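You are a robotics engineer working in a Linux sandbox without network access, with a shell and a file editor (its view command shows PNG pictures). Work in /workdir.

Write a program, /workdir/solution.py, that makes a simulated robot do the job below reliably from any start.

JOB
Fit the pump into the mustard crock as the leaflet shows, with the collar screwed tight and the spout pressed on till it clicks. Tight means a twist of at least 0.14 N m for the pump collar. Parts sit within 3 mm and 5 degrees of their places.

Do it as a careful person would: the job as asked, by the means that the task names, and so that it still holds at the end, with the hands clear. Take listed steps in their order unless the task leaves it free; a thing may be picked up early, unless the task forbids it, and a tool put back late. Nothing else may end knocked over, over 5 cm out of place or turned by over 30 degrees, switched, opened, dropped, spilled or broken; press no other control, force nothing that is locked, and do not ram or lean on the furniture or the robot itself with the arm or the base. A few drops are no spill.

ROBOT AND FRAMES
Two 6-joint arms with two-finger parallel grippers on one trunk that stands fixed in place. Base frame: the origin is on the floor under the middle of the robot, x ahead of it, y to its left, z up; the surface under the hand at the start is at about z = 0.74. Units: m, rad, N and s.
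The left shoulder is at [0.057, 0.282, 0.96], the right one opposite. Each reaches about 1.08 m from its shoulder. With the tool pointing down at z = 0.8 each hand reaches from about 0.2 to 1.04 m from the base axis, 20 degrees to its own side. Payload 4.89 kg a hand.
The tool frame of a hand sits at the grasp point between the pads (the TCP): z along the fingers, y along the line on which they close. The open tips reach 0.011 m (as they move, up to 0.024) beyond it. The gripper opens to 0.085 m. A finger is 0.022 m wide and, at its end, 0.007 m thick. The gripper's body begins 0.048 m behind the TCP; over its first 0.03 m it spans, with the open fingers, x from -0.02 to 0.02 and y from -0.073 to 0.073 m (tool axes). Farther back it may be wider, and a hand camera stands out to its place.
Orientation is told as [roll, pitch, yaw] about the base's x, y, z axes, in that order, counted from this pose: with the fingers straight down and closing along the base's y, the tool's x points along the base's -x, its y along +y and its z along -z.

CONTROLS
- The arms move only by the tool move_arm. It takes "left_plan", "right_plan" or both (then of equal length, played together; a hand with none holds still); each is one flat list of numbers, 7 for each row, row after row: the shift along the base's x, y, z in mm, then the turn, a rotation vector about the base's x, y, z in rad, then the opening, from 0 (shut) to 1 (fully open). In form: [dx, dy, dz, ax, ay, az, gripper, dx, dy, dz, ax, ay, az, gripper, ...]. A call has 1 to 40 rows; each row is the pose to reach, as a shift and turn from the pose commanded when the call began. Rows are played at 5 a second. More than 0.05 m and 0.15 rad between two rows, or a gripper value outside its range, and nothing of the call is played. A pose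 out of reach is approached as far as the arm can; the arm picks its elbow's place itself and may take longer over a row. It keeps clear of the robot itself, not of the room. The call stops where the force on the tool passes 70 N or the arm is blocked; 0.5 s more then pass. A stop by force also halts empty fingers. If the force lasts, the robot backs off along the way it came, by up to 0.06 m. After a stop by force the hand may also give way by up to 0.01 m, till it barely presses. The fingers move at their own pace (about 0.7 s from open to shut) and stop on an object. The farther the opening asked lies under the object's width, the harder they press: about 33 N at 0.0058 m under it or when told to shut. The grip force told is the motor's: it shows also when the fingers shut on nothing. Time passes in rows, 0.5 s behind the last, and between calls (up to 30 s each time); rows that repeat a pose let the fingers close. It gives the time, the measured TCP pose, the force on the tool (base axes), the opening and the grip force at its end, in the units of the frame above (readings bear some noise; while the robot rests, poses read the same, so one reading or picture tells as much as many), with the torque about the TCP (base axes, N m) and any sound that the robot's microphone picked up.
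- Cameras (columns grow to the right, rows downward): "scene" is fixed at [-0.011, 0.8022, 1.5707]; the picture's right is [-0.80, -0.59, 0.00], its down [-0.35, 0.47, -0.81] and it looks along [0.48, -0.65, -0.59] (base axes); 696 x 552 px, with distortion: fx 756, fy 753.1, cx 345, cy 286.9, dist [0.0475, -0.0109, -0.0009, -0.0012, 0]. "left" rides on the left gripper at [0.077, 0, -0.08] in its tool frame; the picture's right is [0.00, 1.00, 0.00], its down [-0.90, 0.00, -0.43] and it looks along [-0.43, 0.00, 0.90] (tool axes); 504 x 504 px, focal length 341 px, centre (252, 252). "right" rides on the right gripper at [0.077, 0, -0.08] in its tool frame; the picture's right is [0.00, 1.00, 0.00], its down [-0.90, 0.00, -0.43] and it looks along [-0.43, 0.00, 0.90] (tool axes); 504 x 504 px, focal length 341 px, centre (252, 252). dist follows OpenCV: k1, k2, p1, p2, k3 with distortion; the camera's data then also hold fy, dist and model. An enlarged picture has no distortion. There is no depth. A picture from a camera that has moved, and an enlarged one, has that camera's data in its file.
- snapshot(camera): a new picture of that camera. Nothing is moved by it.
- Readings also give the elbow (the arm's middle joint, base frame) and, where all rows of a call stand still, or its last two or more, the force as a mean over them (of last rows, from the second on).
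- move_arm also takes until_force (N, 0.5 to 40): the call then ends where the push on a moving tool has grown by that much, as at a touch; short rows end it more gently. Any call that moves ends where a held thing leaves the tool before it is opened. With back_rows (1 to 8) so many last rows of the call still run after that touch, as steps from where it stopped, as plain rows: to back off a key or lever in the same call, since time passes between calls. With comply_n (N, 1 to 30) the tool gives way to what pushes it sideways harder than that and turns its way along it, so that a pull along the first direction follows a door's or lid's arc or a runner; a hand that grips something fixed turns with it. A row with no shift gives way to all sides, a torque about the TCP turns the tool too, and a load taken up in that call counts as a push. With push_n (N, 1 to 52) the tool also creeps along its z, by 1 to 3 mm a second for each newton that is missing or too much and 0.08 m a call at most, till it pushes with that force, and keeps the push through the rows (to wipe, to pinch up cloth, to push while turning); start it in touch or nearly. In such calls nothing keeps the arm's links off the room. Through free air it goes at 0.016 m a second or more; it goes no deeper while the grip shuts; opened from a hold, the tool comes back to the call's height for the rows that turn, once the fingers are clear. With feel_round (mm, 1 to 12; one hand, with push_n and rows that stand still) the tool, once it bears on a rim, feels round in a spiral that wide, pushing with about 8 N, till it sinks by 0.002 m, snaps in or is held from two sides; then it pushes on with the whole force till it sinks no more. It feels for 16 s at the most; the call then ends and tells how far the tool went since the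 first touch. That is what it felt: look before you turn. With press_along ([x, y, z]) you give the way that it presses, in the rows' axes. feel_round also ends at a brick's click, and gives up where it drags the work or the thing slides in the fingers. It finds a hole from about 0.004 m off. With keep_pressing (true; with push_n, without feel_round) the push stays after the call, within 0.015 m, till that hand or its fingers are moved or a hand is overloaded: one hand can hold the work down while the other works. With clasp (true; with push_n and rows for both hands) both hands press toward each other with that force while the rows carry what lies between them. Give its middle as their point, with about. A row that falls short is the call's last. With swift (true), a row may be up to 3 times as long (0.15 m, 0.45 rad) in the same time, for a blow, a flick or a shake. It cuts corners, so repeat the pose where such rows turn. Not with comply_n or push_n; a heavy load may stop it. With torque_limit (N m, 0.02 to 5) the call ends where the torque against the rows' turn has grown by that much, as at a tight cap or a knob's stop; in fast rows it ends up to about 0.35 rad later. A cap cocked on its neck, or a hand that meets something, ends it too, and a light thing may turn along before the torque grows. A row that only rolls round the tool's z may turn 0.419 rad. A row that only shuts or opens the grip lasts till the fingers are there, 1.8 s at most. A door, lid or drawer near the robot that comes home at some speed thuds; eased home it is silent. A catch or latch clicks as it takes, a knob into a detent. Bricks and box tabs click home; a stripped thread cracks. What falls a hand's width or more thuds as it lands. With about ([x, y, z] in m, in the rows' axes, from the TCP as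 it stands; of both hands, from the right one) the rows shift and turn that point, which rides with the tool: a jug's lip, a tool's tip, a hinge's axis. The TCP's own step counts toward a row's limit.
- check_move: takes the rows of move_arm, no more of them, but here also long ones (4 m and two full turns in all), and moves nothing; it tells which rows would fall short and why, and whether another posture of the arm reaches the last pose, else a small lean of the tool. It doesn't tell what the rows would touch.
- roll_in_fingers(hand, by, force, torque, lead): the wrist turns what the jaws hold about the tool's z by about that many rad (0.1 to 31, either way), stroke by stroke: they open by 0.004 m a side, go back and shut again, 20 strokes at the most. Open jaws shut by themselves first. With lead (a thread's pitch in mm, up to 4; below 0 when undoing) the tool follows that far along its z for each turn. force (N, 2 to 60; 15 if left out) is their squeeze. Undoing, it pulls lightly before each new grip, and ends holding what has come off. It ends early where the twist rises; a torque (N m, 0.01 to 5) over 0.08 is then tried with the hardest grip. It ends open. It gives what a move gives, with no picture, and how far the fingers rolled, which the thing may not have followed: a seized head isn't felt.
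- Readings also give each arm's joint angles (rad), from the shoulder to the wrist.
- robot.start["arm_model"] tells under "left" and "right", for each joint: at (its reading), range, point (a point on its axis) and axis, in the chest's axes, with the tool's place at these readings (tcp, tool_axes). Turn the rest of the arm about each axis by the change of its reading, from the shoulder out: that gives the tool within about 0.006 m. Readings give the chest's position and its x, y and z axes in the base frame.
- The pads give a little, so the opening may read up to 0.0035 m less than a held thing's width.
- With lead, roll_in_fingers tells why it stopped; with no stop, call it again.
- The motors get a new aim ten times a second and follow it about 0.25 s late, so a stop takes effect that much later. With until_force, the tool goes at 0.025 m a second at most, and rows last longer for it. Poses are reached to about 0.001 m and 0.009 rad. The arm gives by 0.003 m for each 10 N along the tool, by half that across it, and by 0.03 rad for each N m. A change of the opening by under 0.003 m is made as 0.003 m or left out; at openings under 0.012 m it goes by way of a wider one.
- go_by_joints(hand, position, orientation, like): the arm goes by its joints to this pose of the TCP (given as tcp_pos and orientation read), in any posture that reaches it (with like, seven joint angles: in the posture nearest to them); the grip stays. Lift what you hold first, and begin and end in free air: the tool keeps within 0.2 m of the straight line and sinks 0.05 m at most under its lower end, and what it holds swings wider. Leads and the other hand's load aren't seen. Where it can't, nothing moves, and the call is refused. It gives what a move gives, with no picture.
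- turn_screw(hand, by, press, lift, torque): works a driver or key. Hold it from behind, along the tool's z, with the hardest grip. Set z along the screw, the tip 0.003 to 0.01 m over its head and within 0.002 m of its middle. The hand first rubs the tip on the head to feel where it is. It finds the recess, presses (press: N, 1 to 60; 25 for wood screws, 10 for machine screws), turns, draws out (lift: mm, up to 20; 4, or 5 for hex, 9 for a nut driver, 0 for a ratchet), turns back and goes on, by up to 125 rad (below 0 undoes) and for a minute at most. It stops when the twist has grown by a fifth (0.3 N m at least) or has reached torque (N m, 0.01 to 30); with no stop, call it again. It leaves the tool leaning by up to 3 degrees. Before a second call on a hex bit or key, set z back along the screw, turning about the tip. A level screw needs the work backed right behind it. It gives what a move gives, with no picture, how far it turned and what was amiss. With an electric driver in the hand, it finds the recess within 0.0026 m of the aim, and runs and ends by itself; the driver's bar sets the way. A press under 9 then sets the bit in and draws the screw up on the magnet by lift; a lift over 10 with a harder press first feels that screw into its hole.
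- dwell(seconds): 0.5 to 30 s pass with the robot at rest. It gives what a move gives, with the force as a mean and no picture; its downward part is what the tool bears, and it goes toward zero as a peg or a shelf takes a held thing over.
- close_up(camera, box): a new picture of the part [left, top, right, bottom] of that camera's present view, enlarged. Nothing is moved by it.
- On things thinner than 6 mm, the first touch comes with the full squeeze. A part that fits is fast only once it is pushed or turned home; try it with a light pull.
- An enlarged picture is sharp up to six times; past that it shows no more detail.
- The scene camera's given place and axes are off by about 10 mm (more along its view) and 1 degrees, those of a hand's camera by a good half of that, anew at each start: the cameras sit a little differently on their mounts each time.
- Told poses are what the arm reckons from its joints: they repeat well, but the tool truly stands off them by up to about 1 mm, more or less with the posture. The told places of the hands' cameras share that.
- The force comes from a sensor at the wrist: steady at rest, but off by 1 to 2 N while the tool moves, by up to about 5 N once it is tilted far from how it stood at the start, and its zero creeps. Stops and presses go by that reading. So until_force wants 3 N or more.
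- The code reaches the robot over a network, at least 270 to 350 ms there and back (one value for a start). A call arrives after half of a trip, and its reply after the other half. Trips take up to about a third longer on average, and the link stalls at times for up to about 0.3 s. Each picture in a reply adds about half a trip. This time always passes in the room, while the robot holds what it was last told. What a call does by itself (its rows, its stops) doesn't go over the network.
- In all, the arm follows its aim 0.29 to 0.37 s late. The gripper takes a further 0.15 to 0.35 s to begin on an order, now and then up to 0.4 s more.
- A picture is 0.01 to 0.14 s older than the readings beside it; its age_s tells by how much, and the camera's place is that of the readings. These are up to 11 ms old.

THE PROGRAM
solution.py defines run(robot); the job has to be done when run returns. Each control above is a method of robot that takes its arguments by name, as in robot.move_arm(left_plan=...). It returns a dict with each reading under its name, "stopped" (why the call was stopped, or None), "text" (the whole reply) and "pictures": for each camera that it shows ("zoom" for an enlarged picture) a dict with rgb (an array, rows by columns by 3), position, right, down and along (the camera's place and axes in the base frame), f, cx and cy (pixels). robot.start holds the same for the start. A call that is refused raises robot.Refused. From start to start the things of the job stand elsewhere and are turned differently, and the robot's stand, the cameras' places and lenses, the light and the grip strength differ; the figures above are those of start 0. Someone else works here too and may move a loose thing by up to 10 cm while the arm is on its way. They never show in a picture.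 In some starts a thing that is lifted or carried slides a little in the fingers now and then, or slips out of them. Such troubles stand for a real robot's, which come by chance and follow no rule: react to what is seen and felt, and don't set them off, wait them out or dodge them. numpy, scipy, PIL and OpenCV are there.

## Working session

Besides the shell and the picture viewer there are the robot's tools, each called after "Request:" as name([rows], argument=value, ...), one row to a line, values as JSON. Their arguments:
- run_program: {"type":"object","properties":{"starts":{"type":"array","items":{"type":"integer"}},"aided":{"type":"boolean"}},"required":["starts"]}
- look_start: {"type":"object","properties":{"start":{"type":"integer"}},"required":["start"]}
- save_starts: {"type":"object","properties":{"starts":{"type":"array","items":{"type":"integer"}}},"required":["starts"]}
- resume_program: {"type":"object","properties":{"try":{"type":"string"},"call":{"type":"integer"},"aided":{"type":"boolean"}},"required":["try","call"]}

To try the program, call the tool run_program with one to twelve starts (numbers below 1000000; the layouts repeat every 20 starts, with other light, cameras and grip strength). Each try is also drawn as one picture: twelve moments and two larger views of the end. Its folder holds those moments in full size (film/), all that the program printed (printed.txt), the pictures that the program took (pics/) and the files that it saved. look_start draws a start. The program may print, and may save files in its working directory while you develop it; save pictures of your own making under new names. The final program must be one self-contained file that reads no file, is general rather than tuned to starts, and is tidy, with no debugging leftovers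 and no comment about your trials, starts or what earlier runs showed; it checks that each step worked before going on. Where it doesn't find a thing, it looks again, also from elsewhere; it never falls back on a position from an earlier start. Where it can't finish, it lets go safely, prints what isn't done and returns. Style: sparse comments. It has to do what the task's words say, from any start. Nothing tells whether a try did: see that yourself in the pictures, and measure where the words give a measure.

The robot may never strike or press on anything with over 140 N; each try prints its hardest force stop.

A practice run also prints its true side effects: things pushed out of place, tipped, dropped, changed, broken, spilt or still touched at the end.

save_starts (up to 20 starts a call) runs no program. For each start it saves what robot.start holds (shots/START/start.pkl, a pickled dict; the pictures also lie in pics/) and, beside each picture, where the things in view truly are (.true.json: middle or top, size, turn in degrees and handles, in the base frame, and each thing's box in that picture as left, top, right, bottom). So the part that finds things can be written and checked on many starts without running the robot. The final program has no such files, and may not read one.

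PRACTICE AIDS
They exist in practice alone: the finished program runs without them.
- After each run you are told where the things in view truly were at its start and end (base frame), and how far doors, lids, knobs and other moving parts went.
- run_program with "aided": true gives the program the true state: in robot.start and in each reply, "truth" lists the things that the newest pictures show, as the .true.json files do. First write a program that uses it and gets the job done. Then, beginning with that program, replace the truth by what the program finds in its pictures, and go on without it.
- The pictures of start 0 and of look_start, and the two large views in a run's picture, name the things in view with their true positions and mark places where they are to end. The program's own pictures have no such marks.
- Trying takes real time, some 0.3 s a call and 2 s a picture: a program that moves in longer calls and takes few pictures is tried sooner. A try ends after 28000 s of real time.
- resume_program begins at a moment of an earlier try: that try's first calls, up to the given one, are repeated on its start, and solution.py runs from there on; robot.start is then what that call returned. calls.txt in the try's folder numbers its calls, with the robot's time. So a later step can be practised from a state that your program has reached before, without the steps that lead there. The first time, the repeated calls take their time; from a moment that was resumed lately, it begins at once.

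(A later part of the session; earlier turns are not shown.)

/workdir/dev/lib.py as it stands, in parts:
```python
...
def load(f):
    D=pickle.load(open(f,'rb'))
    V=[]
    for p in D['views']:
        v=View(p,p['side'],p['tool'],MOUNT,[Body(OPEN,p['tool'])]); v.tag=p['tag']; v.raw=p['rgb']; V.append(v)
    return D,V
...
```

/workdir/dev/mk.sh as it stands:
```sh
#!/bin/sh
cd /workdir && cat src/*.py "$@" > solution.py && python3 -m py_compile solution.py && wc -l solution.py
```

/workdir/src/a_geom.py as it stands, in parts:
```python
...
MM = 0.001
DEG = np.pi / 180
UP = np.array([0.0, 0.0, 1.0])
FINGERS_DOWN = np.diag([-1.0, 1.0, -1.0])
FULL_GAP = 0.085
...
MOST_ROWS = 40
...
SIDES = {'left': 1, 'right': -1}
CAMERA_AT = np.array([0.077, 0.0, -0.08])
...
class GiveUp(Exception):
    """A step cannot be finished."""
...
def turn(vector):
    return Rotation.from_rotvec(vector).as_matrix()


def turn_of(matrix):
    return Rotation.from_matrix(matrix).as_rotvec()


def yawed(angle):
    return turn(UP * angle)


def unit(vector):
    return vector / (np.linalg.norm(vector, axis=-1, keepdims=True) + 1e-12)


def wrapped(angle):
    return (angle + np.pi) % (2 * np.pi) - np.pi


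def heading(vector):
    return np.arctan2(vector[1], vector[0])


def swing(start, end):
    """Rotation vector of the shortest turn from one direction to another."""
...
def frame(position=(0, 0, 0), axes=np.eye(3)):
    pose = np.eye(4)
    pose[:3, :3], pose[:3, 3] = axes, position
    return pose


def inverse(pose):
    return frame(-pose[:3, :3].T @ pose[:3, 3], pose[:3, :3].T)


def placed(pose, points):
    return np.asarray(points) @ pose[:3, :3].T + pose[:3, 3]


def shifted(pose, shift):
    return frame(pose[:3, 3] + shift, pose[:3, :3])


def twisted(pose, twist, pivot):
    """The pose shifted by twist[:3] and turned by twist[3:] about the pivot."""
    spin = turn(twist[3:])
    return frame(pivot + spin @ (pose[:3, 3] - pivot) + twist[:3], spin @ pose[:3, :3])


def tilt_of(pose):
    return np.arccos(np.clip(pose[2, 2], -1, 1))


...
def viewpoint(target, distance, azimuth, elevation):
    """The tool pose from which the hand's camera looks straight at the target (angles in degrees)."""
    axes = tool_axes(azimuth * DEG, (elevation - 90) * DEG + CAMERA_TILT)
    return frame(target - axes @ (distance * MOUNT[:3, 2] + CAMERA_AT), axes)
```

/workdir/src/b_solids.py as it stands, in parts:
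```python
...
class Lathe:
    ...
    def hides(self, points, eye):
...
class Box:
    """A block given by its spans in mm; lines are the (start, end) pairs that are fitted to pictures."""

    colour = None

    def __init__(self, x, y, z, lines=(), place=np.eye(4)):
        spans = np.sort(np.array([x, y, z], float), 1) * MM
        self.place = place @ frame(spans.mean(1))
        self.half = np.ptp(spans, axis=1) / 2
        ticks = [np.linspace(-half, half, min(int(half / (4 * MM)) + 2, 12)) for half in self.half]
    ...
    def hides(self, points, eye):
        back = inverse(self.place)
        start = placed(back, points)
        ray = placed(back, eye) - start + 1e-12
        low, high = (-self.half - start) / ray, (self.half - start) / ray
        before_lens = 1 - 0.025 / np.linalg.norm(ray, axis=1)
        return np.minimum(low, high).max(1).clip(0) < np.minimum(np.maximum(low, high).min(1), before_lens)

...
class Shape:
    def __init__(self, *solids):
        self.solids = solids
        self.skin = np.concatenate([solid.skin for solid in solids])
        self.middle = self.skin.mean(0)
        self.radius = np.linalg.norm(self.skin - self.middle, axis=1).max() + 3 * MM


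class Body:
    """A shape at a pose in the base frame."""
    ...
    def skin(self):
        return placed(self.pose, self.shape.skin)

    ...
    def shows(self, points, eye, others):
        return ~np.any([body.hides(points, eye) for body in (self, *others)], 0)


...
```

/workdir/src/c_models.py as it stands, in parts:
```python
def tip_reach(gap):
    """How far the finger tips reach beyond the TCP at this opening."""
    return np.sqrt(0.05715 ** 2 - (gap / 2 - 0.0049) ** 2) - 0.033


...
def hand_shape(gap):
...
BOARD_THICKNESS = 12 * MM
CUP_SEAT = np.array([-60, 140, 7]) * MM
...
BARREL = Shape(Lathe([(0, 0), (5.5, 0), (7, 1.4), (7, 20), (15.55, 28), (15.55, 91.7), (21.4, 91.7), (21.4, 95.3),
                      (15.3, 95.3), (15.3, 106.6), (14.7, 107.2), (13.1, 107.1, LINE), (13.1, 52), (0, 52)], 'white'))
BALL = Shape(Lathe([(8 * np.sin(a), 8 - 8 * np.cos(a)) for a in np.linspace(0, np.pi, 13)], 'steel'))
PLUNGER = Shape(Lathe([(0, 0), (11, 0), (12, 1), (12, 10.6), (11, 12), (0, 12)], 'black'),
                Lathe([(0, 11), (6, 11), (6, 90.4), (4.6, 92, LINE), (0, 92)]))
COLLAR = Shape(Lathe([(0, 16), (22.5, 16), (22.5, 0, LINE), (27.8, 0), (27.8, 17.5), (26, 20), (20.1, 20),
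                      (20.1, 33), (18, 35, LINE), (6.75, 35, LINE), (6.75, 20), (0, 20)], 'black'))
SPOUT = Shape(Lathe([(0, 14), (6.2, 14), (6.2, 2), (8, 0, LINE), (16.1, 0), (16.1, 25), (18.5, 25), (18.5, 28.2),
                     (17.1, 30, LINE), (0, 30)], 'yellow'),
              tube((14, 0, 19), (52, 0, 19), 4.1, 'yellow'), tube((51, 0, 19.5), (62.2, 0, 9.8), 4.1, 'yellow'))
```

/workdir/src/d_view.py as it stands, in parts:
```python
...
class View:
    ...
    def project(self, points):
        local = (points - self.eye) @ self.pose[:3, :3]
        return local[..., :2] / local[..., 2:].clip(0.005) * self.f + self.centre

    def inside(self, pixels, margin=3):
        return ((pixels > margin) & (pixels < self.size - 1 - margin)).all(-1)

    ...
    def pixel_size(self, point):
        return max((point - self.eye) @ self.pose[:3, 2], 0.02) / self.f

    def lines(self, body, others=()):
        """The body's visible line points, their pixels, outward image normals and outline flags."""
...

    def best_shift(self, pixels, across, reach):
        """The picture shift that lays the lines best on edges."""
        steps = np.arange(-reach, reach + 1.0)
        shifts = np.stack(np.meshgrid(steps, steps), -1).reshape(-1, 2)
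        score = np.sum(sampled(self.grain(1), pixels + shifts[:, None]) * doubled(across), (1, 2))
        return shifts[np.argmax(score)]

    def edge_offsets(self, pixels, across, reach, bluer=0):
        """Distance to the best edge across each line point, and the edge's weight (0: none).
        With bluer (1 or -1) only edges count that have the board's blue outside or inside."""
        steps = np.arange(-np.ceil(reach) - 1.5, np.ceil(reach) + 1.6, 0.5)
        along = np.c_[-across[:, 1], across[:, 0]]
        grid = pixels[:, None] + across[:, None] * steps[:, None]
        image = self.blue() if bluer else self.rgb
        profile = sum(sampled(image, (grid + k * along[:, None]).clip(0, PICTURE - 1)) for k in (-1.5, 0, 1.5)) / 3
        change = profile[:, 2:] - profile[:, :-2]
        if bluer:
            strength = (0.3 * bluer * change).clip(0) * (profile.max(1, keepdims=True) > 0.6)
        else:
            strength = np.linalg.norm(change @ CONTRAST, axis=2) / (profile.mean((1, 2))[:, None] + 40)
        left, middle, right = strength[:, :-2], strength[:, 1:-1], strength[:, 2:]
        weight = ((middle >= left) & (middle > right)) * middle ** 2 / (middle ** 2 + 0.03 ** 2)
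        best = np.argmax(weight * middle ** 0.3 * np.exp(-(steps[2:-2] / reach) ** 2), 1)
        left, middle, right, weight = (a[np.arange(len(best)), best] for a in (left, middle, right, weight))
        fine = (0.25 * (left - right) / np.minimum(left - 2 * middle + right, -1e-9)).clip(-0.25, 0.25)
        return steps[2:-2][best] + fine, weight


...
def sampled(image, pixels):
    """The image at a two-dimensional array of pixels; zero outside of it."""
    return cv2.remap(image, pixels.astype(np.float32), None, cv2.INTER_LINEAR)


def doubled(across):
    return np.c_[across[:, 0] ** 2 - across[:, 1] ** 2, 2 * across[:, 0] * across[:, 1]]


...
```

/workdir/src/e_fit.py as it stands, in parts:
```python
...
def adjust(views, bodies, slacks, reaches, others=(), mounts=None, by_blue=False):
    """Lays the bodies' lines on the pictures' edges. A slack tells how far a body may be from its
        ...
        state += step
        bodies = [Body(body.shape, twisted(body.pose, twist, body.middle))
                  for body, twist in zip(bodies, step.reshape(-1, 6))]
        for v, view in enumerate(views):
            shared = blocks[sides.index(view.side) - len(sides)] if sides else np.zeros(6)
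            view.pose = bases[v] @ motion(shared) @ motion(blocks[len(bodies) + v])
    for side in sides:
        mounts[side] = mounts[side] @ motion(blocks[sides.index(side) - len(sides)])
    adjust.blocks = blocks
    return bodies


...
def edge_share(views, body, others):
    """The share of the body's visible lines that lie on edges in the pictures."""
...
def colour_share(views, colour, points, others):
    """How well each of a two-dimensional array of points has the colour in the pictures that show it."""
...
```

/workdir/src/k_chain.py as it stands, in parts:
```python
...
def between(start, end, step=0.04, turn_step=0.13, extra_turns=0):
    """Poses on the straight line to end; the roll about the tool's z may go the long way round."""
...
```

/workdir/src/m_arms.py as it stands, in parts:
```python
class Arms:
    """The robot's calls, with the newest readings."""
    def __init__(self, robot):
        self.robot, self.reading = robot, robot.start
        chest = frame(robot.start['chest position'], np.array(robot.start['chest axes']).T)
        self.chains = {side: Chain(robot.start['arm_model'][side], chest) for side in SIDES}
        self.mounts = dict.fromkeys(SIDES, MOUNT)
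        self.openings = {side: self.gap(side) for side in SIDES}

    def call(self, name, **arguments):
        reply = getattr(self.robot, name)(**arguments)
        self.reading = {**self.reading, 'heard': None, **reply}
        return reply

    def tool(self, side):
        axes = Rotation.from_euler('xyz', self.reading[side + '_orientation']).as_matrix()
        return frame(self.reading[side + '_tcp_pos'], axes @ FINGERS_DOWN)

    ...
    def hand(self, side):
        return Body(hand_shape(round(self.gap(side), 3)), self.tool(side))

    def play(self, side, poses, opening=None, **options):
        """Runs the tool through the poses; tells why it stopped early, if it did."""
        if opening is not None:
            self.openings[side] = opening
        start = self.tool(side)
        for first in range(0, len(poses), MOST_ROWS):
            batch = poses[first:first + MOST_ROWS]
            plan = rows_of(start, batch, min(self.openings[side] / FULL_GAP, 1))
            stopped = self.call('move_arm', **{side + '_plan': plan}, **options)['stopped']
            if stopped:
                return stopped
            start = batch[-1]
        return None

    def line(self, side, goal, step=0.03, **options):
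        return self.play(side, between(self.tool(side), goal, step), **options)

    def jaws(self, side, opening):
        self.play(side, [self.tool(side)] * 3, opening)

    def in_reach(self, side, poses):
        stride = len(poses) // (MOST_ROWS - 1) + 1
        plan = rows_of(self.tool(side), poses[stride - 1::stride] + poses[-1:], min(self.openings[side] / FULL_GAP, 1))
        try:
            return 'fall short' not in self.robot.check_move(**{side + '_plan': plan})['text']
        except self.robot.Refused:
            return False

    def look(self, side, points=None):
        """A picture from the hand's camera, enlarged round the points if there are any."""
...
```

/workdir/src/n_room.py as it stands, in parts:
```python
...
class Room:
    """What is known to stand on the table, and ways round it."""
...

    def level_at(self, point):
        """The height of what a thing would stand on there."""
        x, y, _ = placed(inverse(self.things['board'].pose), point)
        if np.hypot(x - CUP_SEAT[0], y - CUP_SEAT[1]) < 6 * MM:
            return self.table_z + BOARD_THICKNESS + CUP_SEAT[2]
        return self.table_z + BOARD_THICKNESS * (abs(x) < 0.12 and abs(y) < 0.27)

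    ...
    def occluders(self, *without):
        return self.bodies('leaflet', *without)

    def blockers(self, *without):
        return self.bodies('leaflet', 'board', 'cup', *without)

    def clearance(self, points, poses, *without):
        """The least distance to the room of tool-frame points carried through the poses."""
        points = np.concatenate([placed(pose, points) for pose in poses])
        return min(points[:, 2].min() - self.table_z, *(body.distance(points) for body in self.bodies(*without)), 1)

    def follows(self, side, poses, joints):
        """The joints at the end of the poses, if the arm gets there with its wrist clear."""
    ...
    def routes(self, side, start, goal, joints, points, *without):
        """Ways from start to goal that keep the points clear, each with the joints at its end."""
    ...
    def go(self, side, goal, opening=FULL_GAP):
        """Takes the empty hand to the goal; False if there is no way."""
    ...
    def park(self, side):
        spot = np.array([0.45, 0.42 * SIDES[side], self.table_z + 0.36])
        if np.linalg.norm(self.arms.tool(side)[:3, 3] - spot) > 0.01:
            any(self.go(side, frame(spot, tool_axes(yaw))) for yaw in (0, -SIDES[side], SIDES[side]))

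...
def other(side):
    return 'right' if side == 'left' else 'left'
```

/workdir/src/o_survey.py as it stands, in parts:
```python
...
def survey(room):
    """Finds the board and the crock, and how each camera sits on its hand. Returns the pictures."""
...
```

```bash
cd /workdir && cat > src/f_find.py <<'E'


# ---------------------------------------------------------------- the parts

class Grip:
    """A part's pose in the tool's frame, and the width that the jaws close on."""

    def __init__(self, pose, width, contact):
        self.pose, self.width, self.contact = pose, width, contact


def grips(point, width, lean, depth, forward=0, turns=range(0, 360, 15), axis=UP):
    """Grips across a round length of a part (mm, degrees). The tool leans away from that axis; the
    point lies that deep behind the finger tips, and that far forward on the pads."""
    point, width, axis = np.array(point) * MM, width * MM, np.array(axis, float)
    found = []
    for angle, sign in itertools.product(turns, (1, -1) if lean % 180 else (1,)):
        closing = turn(axis * angle * DEG) @ (0, 1, 0)
        along = turn(closing * sign * lean * DEG) @ -axis
        contact = point - forward * MM * unit(along * (along @ axis) - axis)
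        tool = frame(contact - (tip_reach(width) - depth * MM) * along,
                     np.column_stack([np.cross(closing, along), closing, along]))
        found.append(Grip(inverse(tool), width, point))
    return found


class Part:
    """A loose part. Rests are the (roll, pitch) in degrees in which it may lie about. It goes in at
    the top of its guide and that deep below it, and may be let go up to leeway short of that (mm)."""

    def __init__(self, name, shape, guide, depth, leeway, rests, grips):
        self.name, self.shape, self.guide, self.grips = name, shape, guide, grips
        self.depth, self.leeway = depth * MM, leeway * MM
        coloured = [solid for solid in shape.solids if solid.colour]
        self.colour = coloured[0].colour
        points = np.concatenate([solid.skin for solid in coloured])
        self.spots = points[::len(points) // 40 + 1]
        self.rests = []
        for roll, pitch in rests:
            yaws = [0] if shape is not SPOUT and pitch % 180 == 0 else np.arange(0, 360, 7.5)
            self.rests.append(Rotation.from_euler('xyz', [(roll, pitch, yaw) for yaw in yaws], True).as_matrix())

    def slack(self, shift, height, tilt, yaw=0):
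        spin = [1e-3] * 3 if self.shape is BALL else [tilt, tilt, max(tilt, yaw)]
        return np.r_[np.array([shift, shift, height]) * MM, np.array(spin) * DEG]


BESIDE_NOZZLE = (0, 15, -15, 30, -30, 180, 165, 195, 150, 210)
PARTS = {part.name: part for part in (
    Part('barrel', BARREL, 'crock', 91.7, 36, [(0, 0), (0, 85), (0, 180)],
         grips((0, 0, 102.5), 30.6, 0, 5) + grips((0, 0, 103), 30.6, 20, 4.5, 4)
         + grips((0, 0, 76), 31, 90, 11) + grips((0, 0, 72), 31, 70, 9, 2)),
    Part('ball', BALL, 'barrel', 0, 3, [(0, 0)], grips((0, 0, 8), 16, 0, 4.7) + grips((0, 0, 8), 16, 25, 3.5, 7)),
    Part('plunger', PLUNGER, 'barrel', 55, 25, [(0, 0), (0, 94), (0, 180)],
         grips((0, 0, 82), 12, 0, 14) + grips((0, 0, 80), 12, 25, 10) + grips((0, 0, 82), 12, 55, 3.6, -7)
         + grips((0, 0, 79), 12, 72, 3.6, -6) + grips((0, 0, 73), 12, 90, 4.6)),
    Part('collar', COLLAR, 'plunger', 56.3, 7, [(0, 0), (0, 90), (0, 180), (0, 20)],
         grips((0, 0, 11), 55, 0, 7) + grips((0, 0, 13), 55, 22, 6, 2) + grips((0, 0, 14), 55, 45, 8)
         + grips((0, 0, 12), 55, 70, 10)),
    Part('spout', SPOUT, 'plunger', 13, 5,
         [(0, 0), (180, 0), (86, 10), (-86, 10), (40, 5), (-40, 5), (0, 30), (0, -30)],
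         grips((0, 0, 26.6), 36.5, 0, 15, 0, BESIDE_NOZZLE) + grips((0, 0, 26.6), 36.5, 25, 10, 0, BESIDE_NOZZLE)
         + grips((35, 0, 19), 8.2, 90, 4, 0, range(0, 180, 10), (1, 0, 0))))}


# ---------------------------------------------------------------- finding a part

def square_grid(reach, step):
    ticks = np.arange(-reach, reach + step / 2, step)
    return np.array([(x, y, 0) for x in ticks for y in ticks])


def likely_places(part, views, room, count=4):
    """Where the pictures agree best on the part's colour."""
    board = room.things['board'].pose
    grid = np.stack(np.meshgrid(np.arange(-0.36, 0.2, 0.004), np.arange(-0.5, 0.5, 0.004), [0]), -1)[:, :, 0]
    grid = placed(board, grid) * (1, 1, 0)
    size = np.ptp(part.spots, axis=0)
    heights = room.table_z + np.arange(0.006, size.max() + BOARD_THICKNESS, 0.008 + size.max() / 20)
    score = sum(colour_share(views, part.colour, grid + UP * z, room.blockers(part.name)) ** 3 for z in heights)
    score = cv2.GaussianBlur(score, (0, 0), size.min() / 0.016)
    score *= 1 - 0.8 * (placed(inverse(board), grid)[..., 0] > 0.14)
    peaks = (score == ndimage.maximum_filter(score, 9)) & (score > 0.05)
    return grid[peaks][np.argsort(-score[peaks])[:count]]


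def poses_at(part, place, views, room):
    """The resting poses near the place that suit the pictures best."""
    others = room.occluders(part.name)
    shifts, nudges, ranked = square_grid(0.012, 0.004), square_grid(0.004, 0.002), []
    levels = {room.level_at(place + shift, part) for shift in square_grid(0.02, 0.02)}
    for rest, level in itertools.product(part.rests, levels):
        poses = [frame(place - (axes @ part.spots.mean(0)) * (1, 1, 0)
                       + UP * (level - (part.shape.skin @ axes[2]).min()), axes) for axes in rest]
        points = np.array([placed(pose, part.spots) for pose in poses])[:, None] + shifts[:, None]
        shares = colour_share(views, part.colour, points.reshape(len(poses), -1, 3), room.blockers(part.name))
        shares = shares.reshape(points.shape[:3]).mean(2)
        scored = []
        for k in np.argsort(-shares.max(1))[:None if part.shape is PLUNGER else 4]:
            body = Body(part.shape, shifted(poses[k], shifts[shares[k].argmax()]))
            score, body = best_shift(views, body, nudges, others)
            scored.append((score + 0.3 * shares[k].max(), body))
        ranked.append(max(scored, key=first))
    return [body for _, body in sorted(ranked, key=first, reverse=True)[:4]]


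def first(pair):
    return pair[0]


def match(part, body, views, room):
    """How surely the pictures show the part there, from 0 to 1."""
    inner = placed(body.pose, 0.8 * part.spots + 0.2 * part.spots.mean(0))
    colour = colour_share(views, part.colour, inner[None], room.blockers(part.name)).mean()
    return np.sqrt(colour * edge_share(views, body, room.occluders(part.name)))


def settled(part, body, room):
    """An upright part stands level on what is under it; a round part's y is laid level."""
    pose = body.pose.copy()
    level = room.level_at(pose[:3, 3], part)
    if tilt_of(pose) < 2.5 * DEG and abs(pose[2, 3] - level) < (9 if part.shape is BALL else 3.5) * MM:
        pose = frame((*body.middle[:2] - (yawed(heading(pose[:3, 0])) @ part.shape.middle)[:2], level),
                     yawed(heading(pose[:3, 0])))
    if part.shape is not SPOUT:
        pose[:3, :3] = yawed(heading(pose[:3, 2] + (1e-6, 0, 0))) @ turn([0, tilt_of(pose), 0])
    return Body(part.shape, pose)


def find(part, views, room):
    """The part as the pictures show it, or None."""
    found = [(SURE, None)]
    for place in likely_places(part, views, room):
        spot = place + UP * (room.table_z + 0.02)
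        near = [view for view in views if view.inside(view.project(spot), 10)
                and room.things['crock'].shows(spot[None], view.eye, view.hands)[0]]
        near = sorted(near, key=lambda view: view.pixel_size(spot))[:6]
        for body in poses_at(part, place, near, room) if len(near) > 1 else ():
            slack = part.slack(5, 0.1 if part.shape is BALL else 3, 6)
            body = fitted(near, body, slack, (5, 4, 3, 2.5, 2, 1.5), room.occluders(part.name))
            found.append((match(part, body, near, room), body))
        if max(found, key=first)[0] > 0.75:
            break
    body = max(found, key=first)[1]
    return body and settled(part, body, room)
E
python3 - <<'E'
s=open('src/e_fit.py').read()
s=s.replace("    adjust.blocks = blocks\n","")
s=s.replace("SWELL = ","SURE = 0.52\nSWELL = ")
s+='''

def fitted(views, body, slack, reaches, others):
    """Fits one body and leaves the views' poses as they are."""
    return adjust([copy.copy(view) for view in views], [body], [slack], reaches, others)[0]


def best_shift(views, body, shifts, others):
    """Of the shifted bodies, the one whose lines run best along edges, after its score."""
    score, count = np.zeros(len(shifts)), 5
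    for view in views:
        points, _, across, _ = view.lines(body, others)
        if len(points):
            grain = view.grain(max(1.5, round(1.2 * MM / view.pixel_size(body.middle))))
            score += np.sum(sampled(grain, view.project(points + shifts[:, None])) * doubled(across), (1, 2))
            count += len(points)
    return score.max() / count, Body(body.shape, shifted(body.pose, shifts[score.argmax()]))
'''
open('src/e_fit.py','w').write(s)
s=open('src/d_view.py').read()
i=s.index("    def best_shift"); j=s.index("    def edge_offsets")
s=s[:i]+s[j:]
open('src/d_view.py','w').write(s)
s=open('src/n_room.py').read()
s=s.replace("def level_at(self, point):","def level_at(self, point, part):").replace("what a thing would stand","what the part would stand").replace("if np.hypot(x - CUP_SEAT[0], y - CUP_SEAT[1]) < 6 * MM:","if part.shape is BALL and np.hypot(x - CUP_SEAT[0], y - CUP_SEAT[1]) < 8 * MM:")
open('src/n_room.py','w').write(s)
s=open('src/b_solids.py').read()
s=s.replace("        self.middle = self.skin.mean(0)\n","        self.middle = (self.skin.min(0) + self.skin.max(0)) / 2\n")
s=s.replace("        self.radius = np.linalg","        self.height = solids[-1 if len(solids) == 2 else 0].place[2, 3]\n        self.radius = np.linalg") if 0 else s
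open('src/b_solids.py','w').write(s)
s=open('src/m_arms.py').read()
s=s.replace("self.reading = {**self.reading, 'heard': None, **reply}\n","self.reading = {**self.reading, **reply}\n        self.sounds += str(reply.get('heard') or '')\n")
s=s.replace("        self.mounts = dict","        self.sounds = ''\n        self.mounts = dict")
s=s.replace("for first in range(0, len(poses), MOST_ROWS):\n            batch = poses[first:first + MOST_ROWS]","for row in range(0, len(poses), MOST_ROWS):\n            batch = poses[row:row + MOST_ROWS]")
open('src/m_arms.py','w').write(s)
E
cat > src/p_plan.py <<'E'


# ---------------------------------------------------------------- choosing a grip

APPROACH = 0.06
HOVER = 0.035
TOPS = {'crock': 0.115, 'barrel': 0.1071, 'plunger': 0.092}


def backed(tool, distance=APPROACH):
    return shifted(tool, -distance * tool[:3, 2])


def lean_of(tool):
    return np.pi - tilt_of(tool)


def angle_between(pose, goal):
    return np.linalg.norm(turn_of(goal[:3, :3] @ pose[:3, :3].T))


def mouth_of(part, room):
    return placed(room.things[part.guide].pose, UP * TOPS[part.guide])


def seat_of(part, room):
    seat = mouth_of(part, room) - UP * part.depth
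    if part.shape is COLLAR:
        seat[:2] = room.things['crock'].pose[:2, 3]
    return seat


def shortfall(part, grip, seated_tool, room):
    """How far above its seat the part is when the hand can go no deeper."""
    points = hand_shape(round(grip.width, 3)).skin
    for rise in np.arange(0, 0.06, 0.002):
        if room.clearance(points, [shifted(seated_tool, UP * rise)], part.name) > 1.5 * MM:
            return rise
    return np.inf


def loaded(part, grip):
    """The points of the hand and of what it holds, in the tool's frame."""
    return np.concatenate([hand_shape(round(grip.width, 3)).skin, placed(grip.pose, part.shape.skin)])


def lifted(part, grip, grasp, room):
    """The tool's pose once the part is drawn straight up out of its surroundings."""
    for rise in (0.05, 0.08, 0.11, 0.14):
        tool = shifted(grasp, UP * rise)
        if room.clearance(loaded(part, grip), [tool], part.name) > 4 * MM:
            break
    return tool


def ranked_grips(part, room):
    """(side, grip, opening) for the grips that have room, the best first."""
    body, ranked = room.things[part.name], []
    aside = placed(inverse(room.things['board'].pose), body.middle)[1]
    for grip in part.grips:
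        grasp = body.pose @ inverse(grip.pose)
        if lean_of(grasp) > 58 * DEG:
            continue
        shut = room.clearance(hand_shape(round(grip.width, 3)).skin, [grasp], part.name)
        options = []
        for play in (0.02, 0.012, 0.007) if shut > 0.8 * MM else ():
            way = [backed(grasp, distance) for distance in (0, 0.015, 0.035, APPROACH)]
            gap = min(shut, room.clearance(hand_shape(round(grip.width + play, 3)).skin, way, part.name))
            if gap > 0.8 * MM:
                options.append((3 * MM / gap + 4 * MM / play, grip.width + play))
        for side, sign in SIDES.items() if options else ():
            cost = (min(options)[0] + lean_of(grasp) + 0.7 * lean_of(inverse(grip.pose))
                    + 0.2 * angle_between(grasp, frame(axes=FINGERS_DOWN)) - 4 * sign * np.clip(aside, -0.15, 0.15))
            ranked.append((cost, side, grip, min(options)[1]))
    return [entry[1:] for entry in sorted(ranked, key=first)]


def seated_tools(part, grip, grasp, front, room):
    """The tool's poses with the part in its seat, the best first."""
    tools = []
    for yaw in np.arange(-180, 180, 15) * DEG:
        tool = frame(seat_of(part, room), yawed(front + yaw)) @ inverse(grip.pose)
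        cost = 0.3 * angle_between(tool, grasp) + angle_between(tool, frame(axes=FINGERS_DOWN))
        tools.append((cost + tool[0, 2] * 0.6 + 1.5 * abs(yaw) * (part.shape is SPOUT), tool))
    return [tool for _, tool in sorted(tools, key=first)]


def plan_transfer(part, front, room):
    """(side, grip, opening, the part's axes in its seat) for a transfer that the arm can make."""
    arms = room.arms
    for side, grip, opening in ranked_grips(part, room)[:40]:
        grasp = room.things[part.name].pose @ inverse(grip.pose)
        raised = lifted(part, grip, grasp, room)
        picking = between(backed(grasp), grasp) + between(grasp, raised)
        points = hand_shape(round(opening, 3)).skin
        for way, joints in room.routes(side, arms.tool(side), backed(grasp), arms.joints(side), points):
            joints = room.follows(side, picking, joints)
            if joints is not None and arms.in_reach(side, way + picking):
                break
        else:
            continue
        for seated in seated_tools(part, grip, grasp, front, room)[:14]:
            short = shortfall(part, grip, seated, room)
            if short > part.leeway:
                continue
            hover, release = shifted(seated, UP * (part.depth + HOVER)), shifted(seated, UP * short)
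            placing = between(hover, release) + between(release, backed(release))
            for carry, end in room.routes(side, raised, hover, joints, loaded(part, grip), part.name):
                if room.follows(side, placing, end) is not None and arms.in_reach(side, way + picking + carry + placing):
                    return side, grip, opening, (seated @ grip.pose)[:3, :3]
                break
    return None
E
cat > src/q_job.py <<'E'


# ---------------------------------------------------------------- the job

TIGHT = 0.22
LEAD = 3 * MM
THREAD_TRAVEL = 9 * MM


class Mishap(Exception):
    """A step went wrong in a way that another go may mend."""


class Job:
    def __init__(self, robot):
        self.arms = Arms(robot)
        self.room = Room(self.arms)
        self.things = self.room.things
        self.stack = ['crock']
        self.stale = set()
        self.front = np.pi
        self.side = self.load = self.source = None

    def prepare(self):
        views = survey(self.room)
        for name in ('barrel', 'spout', 'collar', 'plunger', 'ball'):
            body = find(PARTS[name], views, self.room)
            if body:
                self.things[name] = body
        self.front = heading(-self.things['board'].pose[:3, 0])

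    def fit(self, part):
        """Brings the part to its seat, with further goes after a mishap."""
        for _ in range(10):
            try:
                self.insert(part, *self.fetch(part))
                if self.is_seated(part):
                    return
                raise Mishap('it is not in its seat')
            except Mishap as trouble:
                print(f'{part.name}: {trouble}; trying again')
                self.stale.add(part.name)
                self.let_go()
        raise GiveUp(f'the {part.name} would not go in')

    # ------------------------------------------------------------ finding and picking

    def locate(self, part):
        """Looks for the part round its last place, then all over the table."""
        board = self.things['board'].pose
        last = self.things.pop(part.name, None)
        rounds = []
        if last:
            spot = np.r_[last.middle[:2], self.room.table_z + 0.02]
            side = 'left' if spot[1] > board[1, 3] else 'right'
            rounds.append([(side, spot)])
        for ahead in (-0.08, 0.04, -0.2):
            rounds.append([(side, placed(board, (ahead, sign * aside, 0.01)))
                           for side, sign in SIDES.items() for aside in (0.08, 0.3)])
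        for spots in rounds:
            views = []
            for side, spot in spots:
                sign = SIDES[side]
                views += self.room.views(side, [(spot, 0.33, 0, 85), (spot, 0.33, -80 * sign, 50),
                                                (spot, 0.33, -150 * sign, 65), (spot, 0.33, 50 * sign, 60)])
            body = find(part, views, self.room)
            if body:
                self.things[part.name] = body
                self.stale.discard(part.name)
                return
        raise GiveUp(f'the {part.name} was not found')

    def glance(self, part):
        """Brings the part's pose up to date from the working hand's camera."""
        body, others = self.things[part.name], self.room.occluders(part.name)
        view = self.arms.look(self.side, body.skin())
        _, body = best_shift([view], body, square_grid(0.006, 0.0015), others)
        body = fitted([view], body, part.slack(4, 0.3, 0.2, 4), (3, 2, 1.5, 1, 1), others)
        if match(part, body, [view], self.room) < SURE:
            raise Mishap('it is not where it was')
        self.things[part.name] = body
        return body

    def fetch(self, part):
        arms, room = self.arms, self.room
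        if part.name in self.stale or part.name not in self.things:
            self.locate(part)
        for side in SIDES:
            room.park(side)
        plan = plan_transfer(part, self.front, room)
        if plan is None:
            raise Mishap('there is no way to take it')
        side, grip, opening, axes = plan
        self.side = side
        if not room.go(side, backed(self.things[part.name].pose @ inverse(grip.pose)), opening):
            raise Mishap('the hand did not get there')
        self.grasp(part, grip)
        self.load, self.source = (part, grip), arms.tool(side)
        self.stale.add(part.name)
        raised = lifted(part, grip, self.source, room)
        self.carry(between(self.source, shifted(self.source, UP * 0.012), 0.005)
                   + between(shifted(self.source, UP * 0.012), raised, 0.02))
        return grip, axes

    def grasp(self, part, grip):
        """Comes in from the backed pose, with a look before and after, and shuts the jaws."""
        arms, side = self.arms, self.side
        grasp = self.glance(part).pose @ inverse(grip.pose)
        arms.line(side, backed(grasp, 0.045))
        touched = arms.line(side, grasp, 0.005, until_force=5)
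        if touched:
            arms.line(side, backed(arms.tool(side), 1 * MM))
        try:
            miss = placed(inverse(arms.tool(side)), (self.glance(part).pose @ inverse(grip.pose))[:3, 3])
            if abs(miss[2]) > 3.5 * MM or np.hypot(*miss[:2]) > 6 * MM:
                raise Mishap('the fingers are not round it')
            if abs(miss[1]) > 0.7 * MM or abs(miss[0]) > 2 * MM:
                shift = arms.tool(side)[:3, :2] @ miss[:2]
                arms.line(side, shifted(arms.tool(side), shift * (1, 1, shift[2] > 0)), until_force=5)
            opening = arms.openings[side]
            arms.jaws(side, 0)
            if abs(arms.gap(side) - grip.width) > 3.5 * MM:
                arms.jaws(side, opening)
                raise Mishap('the jaws did not close on it')
        except Mishap:
            arms.line(side, backed(arms.tool(side)), 0.02)
            raise

    def carry(self, poses, **options):
        part, grip = self.load
        stopped = self.arms.play(self.side, poses, **options)
        tool = self.arms.tool(self.side)
        if self.arms.gap(self.side) < max(grip.width - 8 * MM, grip.width / 2):
            self.things[part.name] = Body(part.shape, tool @ grip.pose)
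            self.load = None
            self.arms.line(self.side, shifted(tool, UP * 0.04), 0.02)
            self.arms.call('dwell', seconds=3)
            raise Mishap('it slipped out of the fingers')
        return stopped

    def carry_to(self, goal):
        arms, side = self.arms, self.side
        for poses, _ in self.room.routes(side, arms.tool(side), goal, arms.joints(side), loaded(*self.load),
                                         self.load[0].name):
            if arms.in_reach(side, poses):
                self.carry(poses + [goal])
                if np.linalg.norm(arms.tool(side)[:3, 3] - goal[:3, 3]) < 0.01:
                    return
                break
        raise Mishap('the arm did not get there with it')

    def release(self):
        arms, side = self.arms, self.side
        arms.jaws(side, min(arms.gap(side) + 0.012, FULL_GAP))
        self.load = None
        arms.line(side, backed(arms.tool(side), 0.015), 0.005)
        arms.line(side, backed(arms.tool(side), APPROACH - 0.015), 0.02)

    def let_go(self):
        """Sets what the hand holds back down where it was taken from."""
        if not self.load:
            return
        part, grip = self.load
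        self.room.park(other(self.side))
        try:
            self.carry_to(lifted(part, grip, self.source, self.room))
        except Mishap:
            if not self.load:
                return
        self.arms.line(self.side, shifted(self.source, -UP * 0.002), 0.005, until_force=4)
        self.things[part.name] = Body(part.shape, self.arms.tool(self.side) @ grip.pose)
        self.release()

    # ------------------------------------------------------------ putting in

    def watch(self, target):
        """Brings the other hand's camera to where it sees the target from the side."""
        side = other(self.side)
        self.things['hand'] = hand = self.arms.hand(self.side)
        ring = target + np.array([(x, y, z) for x in (-0.02, 0.02) for y in (-0.02, 0.02) for z in (-0.02, 0, 0.02)])
        stands = [viewpoint(target, 0.3, -azimuth * SIDES[side], elevation)
                  for elevation in (22, 35) for azimuth in (85, 60, 110, 35)]
        stands.sort(key=lambda tool: hand.hides(ring, placed(tool, CAMERA_AT)).sum() // 4)
        there = any(self.room.go(side, tool) for tool in stands)
        del self.things['hand']
        return [self.side, side] if there else [self.side]

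    def measure(self, sides, part, body, held):
        """Fits the crock, what is in it and the part to new pictures; the part, if they show it."""
        mouth = mouth_of(part, self.room)
        span = np.concatenate([body.skin(), mouth + square_grid(0.03, 0.03), [self.things['crock'].pose[:3, 3] + UP * 0.09]])
        span = span[span[:, 2] > self.things['crock'].pose[2, 3] + 0.085]
        views = [self.arms.look(side, span) for side in sides]
        self.things.pop(part.name, None)
        rest = self.room.occluders(*self.stack)
        if held:
            tool = self.arms.tool(self.side)
            slides = np.array([(x, 0, z) for x in range(-10, 11, 2) for z in range(-20, 21, 2)]) * MM @ tool[:3, :3].T
            pivot = placed(body.pose, held.contact)
            options = [Body(part.shape, twisted(body.pose, np.r_[0, 0, 0, tool[:3, 1] * pitch * DEG], pivot))
                       for pitch in ((0,) if part.shape is BALL else (0, -5, 5, -11, 11))]
            _, body = max((best_shift(views, option, slides, self.room.occluders()) for option in options), key=first)
        else:
            shifts = np.concatenate([square_grid(0.002, 0.002) + UP * rise * MM for rise in range(-10, 13, 2)])
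            _, body = best_shift(views, body, shifts, self.room.occluders())
        slacks = [np.array([1.5 * MM, 1.5 * MM, 0.5 * MM, *[(2 if name == 'plunger' else 0.05) * DEG] * 3])
                  for name in self.stack]
        *stack, body = adjust(views, [self.things[name] for name in self.stack] + [body],
                              slacks + [part.slack(4, 4, 4, 8)], (4, 3, 2, 1.5, 1, 1, 0.7), rest)
        self.things.update(zip(self.stack, stack))
        self.views = views
        return body if match(part, body, views, self.room) > SURE - 0.1 else None

    def aim(self, part, grip, sides, rise):
        """Brings the part square over its guide, that far above it."""
        arms, side = self.arms, self.side
        for _ in range(4):
            body = self.measure(sides, part, Body(part.shape, arms.tool(side) @ grip.pose), grip)
            if body is None:
                raise Mishap('it does not show in the hand as it should')
            tool = arms.tool(side)
            grip = Grip(inverse(tool) @ body.pose, grip.width, grip.contact)
            self.load = part, grip
            upright = np.zeros(3) if part.shape is BALL else swing(body.pose[:3, 2], UP)
            shift = mouth_of(part, self.room) + UP * rise - body.pose[:3, 3]
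            goal = twisted(tool, np.r_[shift, upright], body.pose[:3, 3])
            self.carry(between(tool, goal, 0.01, 0.05) + [goal], until_force=6)
            if np.linalg.norm(shift) < (3 if part.shape is BALL else 1.5) * MM and np.linalg.norm(upright) < 1.5 * DEG:
                break
        return grip

    def insert(self, part, grip, axes):
        arms, room, side = self.arms, self.room, self.side
        self.carry_to(frame(mouth_of(part, room) + UP * HOVER, axes) @ inverse(grip.pose))
        sides = self.watch(mouth_of(part, room) + UP * 0.02)
        for _ in range(3):
            grip = self.aim(part, grip, sides, 0.007)
            above = arms.tool(side)
            foot = (above @ grip.pose)[:3, 3]
            entered = shifted(above, mouth_of(part, room) - UP * min(0.7 * part.depth, 0.04) - foot)
            seated = shifted(above, seat_of(part, room) - foot)
            short = shortfall(part, grip, seated, room)
            end = shifted(seated, UP * (short if short or part.shape is BALL else -3 * MM))
            way = between(above, entered, 0.004) + between(entered, end, 0.004)
            self.carry([pose for pose in way if pose[2, 3] >= end[2, 3]], until_force=5)
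            left = arms.tool(side)[2, 3] - seated[2, 3]
            if -2.5 * MM < left <= min(short + 4 * MM, part.leeway + 4 * MM):
                self.things[part.name] = Body(part.shape, shifted(seated @ grip.pose, -UP * 0.075 * (part.shape is BALL)))
                self.release()
                return
            self.carry(between(arms.tool(side), above, 0.005))
        raise Mishap('it caught on the way in')

    def is_seated(self, part):
        if part.shape is BALL:
            return self.ball_shows()
        body = self.measure(list(SIDES), part, self.things[part.name], None)
        if body is None:
            return False
        self.things[part.name] = body
        miss = body.pose[:3, 3] - seat_of(part, self.room)
        if abs(miss[2]) > 2.5 * MM or np.hypot(*miss[:2]) > 4 * MM or tilt_of(body.pose) > 6 * DEG:
            return False
        self.stack.append(part.name)
        return True

    def ball_shows(self):
        mouth = mouth_of(PARTS['ball'], self.room)
        self.room.park(other(self.side))
        self.room.go(self.side, viewpoint(mouth, 0.19, 0, 90))
        view = self.arms.look(self.side, mouth + square_grid(0.015, 0.015))
        self.views = [view]
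        del self.things['ball']
        return True

    # ------------------------------------------------------------ making fast

    def twist(self):
        return self.arms.reading[self.side + '_ft_torque'][2]

    def tighten(self):
        """Screws the collar down stroke by stroke till the twist has risen."""
        arms, room, side = self.arms, self.room, self.side
        grip = PARTS['collar'].grips[0]
        room.park(other(side))
        axis = self.things['crock'].pose[:3, 3]
        lowest = seat_of(PARTS['collar'], room)[2] - THREAD_TRAVEL
        foot = np.r_[axis[:2], self.things['collar'].pose[2, 3]]
        opening, stroke = grip.width + 0.012, 3.0
        start = frame(foot, yawed(stroke / 2)) @ inverse(grip.pose)
        if not room.go(side, backed(start), opening):
            raise GiveUp('the hand did not get to the collar')
        arms.line(side, start, 0.005, until_force=5)
        for _ in range(12):
            idle = self.twist()
            arms.jaws(side, 0)
            start = arms.tool(side)
            drop = max(min(LEAD * stroke / (2 * np.pi), foot[2] - lowest + 0.5 * MM), 0)
            turns = [twisted(start, np.r_[0, 0, -drop * s, 0, 0, -stroke * s], start[:3, 3])
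                     for s in np.arange(1, 31) / 30]
            stopped = arms.play(side, turns, torque_limit=0.08)
            twist = self.twist() - idle
            if stopped:
                for _ in range(14):
                    if twist >= TIGHT:
                        break
                    tool = arms.tool(side)
                    step = twisted(tool, np.r_[0, 0, 0, 0, 0, -np.clip((TIGHT - twist) / 2, 0.03, 0.07)], tool[:3, 3])
                    arms.play(side, [step] * 3)
                    twist = self.twist() - idle
            if twist >= TIGHT:
                break
            done = -wrapped(heading(arms.tool(side)[:3, 0]) - heading(start[:3, 0]) + 1.5) + 1.5
            foot[2] = max(foot[2] - LEAD * done / (2 * np.pi), lowest)
            arms.jaws(side, opening)
            arms.line(side, frame(foot, yawed(stroke / 2)) @ inverse(grip.pose))
        self.release()
        self.stack.remove('collar')
        sides = self.watch(foot + UP * 0.03)
        body = self.measure(sides, PARTS['collar'], Body(COLLAR, frame(foot)), None)
        self.things['collar'] = body or Body(COLLAR, frame(foot))
        self.stack.append('collar')
        if twist < TIGHT or self.things['collar'].pose[2, 3] > lowest + 2 * MM:
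            raise GiveUp('the collar is not tight')

    def press(self):
        """Turns the spout's nozzle to the front and presses the spout on till it clicks."""
        arms, room, side, part = self.arms, self.room, self.side, PARTS['spout']
        for _ in range(5):
            pose = self.things['spout'].pose
            off = wrapped(self.front - heading(pose[:3, 0]))
            if 'snap' in arms.sounds and abs(off) < 2 * DEG:
                return
            room.park(other(side))
            step = np.clip(off, -1.7, 1.7)
            upright = frame(pose[:3, 3], yawed(heading(pose[:3, 0])))
            halfway = twisted(upright, np.r_[0, 0, 0, 0, 0, step / 2], pose[:3, 3])
            grip = min((grip for grip in part.grips if lean_of(inverse(grip.pose)) < DEG),
                       key=lambda grip: angle_between(halfway @ inverse(grip.pose), frame(axes=FINGERS_DOWN))
                       + 3 * abs(grip.pose[1, 0]))
            start = upright @ inverse(grip.pose)
            if not room.go(side, backed(start), grip.width + 0.014):
                raise GiveUp('the hand did not get to the spout')
            arms.line(side, start, 0.005, until_force=5)
            arms.jaws(side, 0)
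            tool = arms.tool(side)
            arms.line(side, twisted(tool, np.r_[0, 0, 0, 0, 0, step], tool[:3, 3]))
            if step == off and 'snap' not in arms.sounds:
                arms.line(side, shifted(arms.tool(side), -UP * 0.014), 0.002, until_force=27)
            self.release()
            self.stack.remove('spout')
            guess = Body(SPOUT, twisted(upright, np.r_[0, 0, 0, 0, 0, step], pose[:3, 3]))
            self.things['spout'] = self.measure(self.watch(guess.middle), part, guess, None) or guess
            self.stack.append('spout')
        raise GiveUp('the spout did not click on facing the front')


def run(robot):
    job = Job(robot)
    steps = [('look over the table', job.prepare)]
    for part in PARTS.values():
        steps.append((f'fit the {part.name}', functools.partial(job.fit, part)))
        if part.shape is COLLAR:
            steps.append(('screw the collar tight', job.tighten))
    steps.append(('press the spout on', job.press))
    try:
        while steps:
            steps[0][1]()
            del steps[0]
    except (GiveUp, robot.Refused) as trouble:
        print(f'Stopped: {trouble}. Not done: ' + ', '.join(name for name, _ in steps))
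        job.let_go()
    else:
        print('The pump is fitted.')
    for side in SIDES:
        job.room.park(side)
E
cat > dev/hooks.py <<'E'


# ======== development hooks
import pickle, time, traceback
_log = open('log.txt', 'w'); _T = {}; _ims = []; _dump = []
np.set_printoptions(precision=1, suppress=True, linewidth=200)
def LOG(*a): print(*a, file=_log, flush=True)
_call = Arms.call
def _spy(self, name, **k):
    r = _call(self, name, **k); _spy.n = getattr(_spy, 'n', 0) + 1
    for t in r.get('truth') or []: _T[t['name'].split()[-1]] = t
    if r.get('stopped') or r.get('heard'):
        s = 'left' if 'left_plan' in k else 'right'
        LOG(f"   [{r['clock']:.0f}] stop", s, str(r.get('stopped'))[:50], r.get('heard'), np.array(r[s + '_tcp_pos']) * 1000, r[s + '_force'], r[s + '_ft_torque'][2])
    for p in r.get('pictures', {}).values(): _spy.raw = p['rgb']
    return r
Arms.call = _spy
_look = Arms.look
def _look2(self, side, points=None):
    v = _look(self, side, points); v.raw = _spy.raw; return v
Arms.look = _look2
def _err(name, b):
    t = _T.get(name)
    if not t or b is None: return ''
    c = placed(b.pose, {'barrel': (0, 0, .0535), 'ball': (0, 0, .008), 'plunger': (0, 0, .046), 'collar': (0, 0, .0175), 'spout': (.0235, 0, .015), 'crock': (0, 0, .0575)}[name])
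    return f"err {(c - t['centre']) / MM} tilt {tilt_of(b.pose) / DEG:.1f}/{t['tilt']}" + (f" yaw {wrapped(heading(b.pose[:3, 0]) - (t['yaw'] - 90) * DEG) / DEG:.1f}" if name == 'spout' else '')
def _draw(v, bodies, others, text):
    im = np.ascontiguousarray(((v.raw / 255.) ** 0.7 * 255).astype(np.uint8)[:, :, ::-1])
    for b in bodies:
        _, px, _, o = v.lines(b, [x for x in list(bodies) + list(others) if x is not b and x.shape is not b.shape])
        for p, oo in zip(px, o): cv2.circle(im, (int(p[0] * 16), int(p[1] * 16)), 16, (0, 255, 0) if oo else (255, 0, 255), -1, cv2.LINE_AA, 4)
    im = im[::-1, ::-1].copy(); cv2.putText(im, f'{len(_ims)} {text}', (5, 28), 0, 0.9, (0, 0, 255), 2)
    cv2.imwrite(f'o{len(_ims):03d}.jpg', im); _ims.append(0)
_match = match
def match(part, body, views, room):
    m = _match(part, body, views, room); match.last = (m, edge_share(views, body, room.occluders(part.name)), body, views); return m
def _wrap(cls, name, after):
    f = getattr(cls, name)
    def g(self, *a, **k):
        try: r = f(self, *a, **k)
        except (Mishap, GiveUp) as e:
            after(self, e, *a); raise
        after(self, r, *a); return r
    setattr(cls, name, g)
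def _g(self, r, part):
    m, e, b, vs = match.last; LOG(f'  glance o{len(_ims)}', part.name, f'm{m:.2f} e{e:.2f}', _err(part.name, b)); _draw(vs[0], [b], self.room.occluders(), f'glance {m:.2f}')
_wrap(Job, 'glance', _g)
def _m(self, r, sides, part, body, held):
    m, e, b, vs = match.last
    LOG(f"  measure o{len(_ims)} {'held' if held else 'seat'}", part.name, len(vs), f'm{m:.2f} e{e:.2f}', 'moved', (b.pose[:3, 3] - body.pose[:3, 3]) / MM, f'{angle_between(b.pose, body.pose) / DEG:.1f}', 'off', (b.pose[:3, 3] - (mouth_of(part, self.room) if held else seat_of(part, self.room))) / MM, _err(part.name, b), '| crock', f"e{edge_share(vs, self.things['crock'], self.room.occluders('crock') + [b]):.2f}", _err('crock', self.things['crock'])[:22])
    for v in vs: _draw(v, [b] + [self.things[n] for n in self.stack], self.room.occluders(), f'{part.name} {m:.2f}')
_wrap(Job, 'measure', _m)
def _b(self, r):
    LOG('  ball', r, getattr(self, 'dbg', ''), _T.get('ball', {}).get('centre')); _draw(self.views[0], [], [], 'ball')
_wrap(Job, 'ball_shows', _b)
_wrap(Job, 'prepare', lambda self, r: [LOG('found', n, _err(n, self.things.get(n))) for n in ['crock', *PARTS]])
_wrap(Job, 'locate', lambda self, r, part: LOG('located', part.name, r, _err(part.name, self.things.get(part.name)), self.things[part.name].middle * 1000 if part.name in self.things else None))
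_wrap(Job, 'fit', lambda self, r, part: LOG(f"== fit {part.name} {r} at {self.arms.reading['clock']:.0f} s"))
_wrap(Job, 'grasp', lambda self, r, part, grip: LOG(f'  grasp {r} gap {self.arms.gap(self.side) * 1000:.1f}'))
_wrap(Job, 'insert', lambda self, r, part, *a: LOG(f'  insert {r}'))
_tw = Job.twist
def _tw2(self):
    t = _tw(self); a = self.arms; LOG(f'   twist {t:.3f} yaw {heading(-a.tool(self.side)[:3, 0]):.2f} z {a.tool(self.side)[2, 3] * 1000:.1f}', a.reading[self.side + '_force']); return t
Job.twist = _tw2
_plan = plan_transfer
def plan_transfer(part, front, room):
    t = time.process_time(); p = _plan(part, front, room)
    if p:
        g = room.things[part.name].pose @ inverse(p[1].pose); s = frame(axes=p[3]) @ inverse(p[1].pose)
        LOG(f'plan {part.name} {p[0]} w{p[1].width * 1000:.0f} open {p[2] * 1000:.0f} pick lean {lean_of(g) / DEG:.0f} x', g[:3, 0], 'z', g[:3, 2], f'place lean {lean_of(s) / DEG:.0f} x', s[:3, 0], 'z', s[:3, 2], f'{time.process_time() - t:.1f}s')
    else: LOG('plan none', part.name, f'{time.process_time() - t:.1f}s')
    return p
_print = print
def print(*a, **k):
    if 'file' not in k: _print('>>', *a, file=_log, flush=True)
    _print(*a, **k)
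E
dev/mk.sh dev/hooks.py
```

```text
1555 solution.py
```

Request:
run_program(starts=[3], aided=true)

```text
start 3: the program ran to its end; ended at 348 s after 194 calls; force stops 0; side effects: none; picture: runs/014_start3/film.png
truly, at the start (base frame, m): pump barrel middle [0.691, 0.03, 0.805], turned 41.0 degrees; valve ball middle [0.532, 0.025, 0.767], turned -90.0 degrees; pump plunger middle [0.539, 0.138, 0.798], turned -131.0 degrees; pump collar middle [0.631, -0.326, 0.769], turned 65.0 degrees; pump spout middle [0.485, -0.263, 0.767], turned -113.0 degrees; mustard crock middle [0.592, -0.115, 0.809], turned -90.0 degrees; blue prep board middle [0.592, -0.115, 0.771], turned -90.0 degrees; mustard pump leaflet middle [0.833, -0.061, 0.873], turned -90.0 degrees
truly, at the end (base frame, m): pump barrel middle [0.592, -0.115, 0.828], turned 41.0 degrees; valve ball middle [0.532, 0.025, 0.767], turned -90.0 degrees; pump plunger middle [0.539, 0.138, 0.798], turned -131.0 degrees; pump collar middle [0.631, -0.326, 0.769], turned 65.0 degrees; pump spout middle [0.485, -0.263, 0.767], turned -113.0 degrees
barrel: it is not in its seat; trying again
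barrel: there is no way to take it; trying again
barrel: there is no way to take it; trying again
barrel: there is no way to take it; trying again
barrel: there is no way to take it; trying again
barrel: there is no way to take it; trying again
barrel: there is no way to take it; trying again
barrel: there is no way to take it; trying again
barrel: there is no way to take it; trying again
barrel: there is no way to take it; trying again
Stopped: the barrel would not go in. Not done: fit the barrel, fit the ball, fit the plunger, fit the collar, screw the collar tight, fit the spout, press the spout on
```

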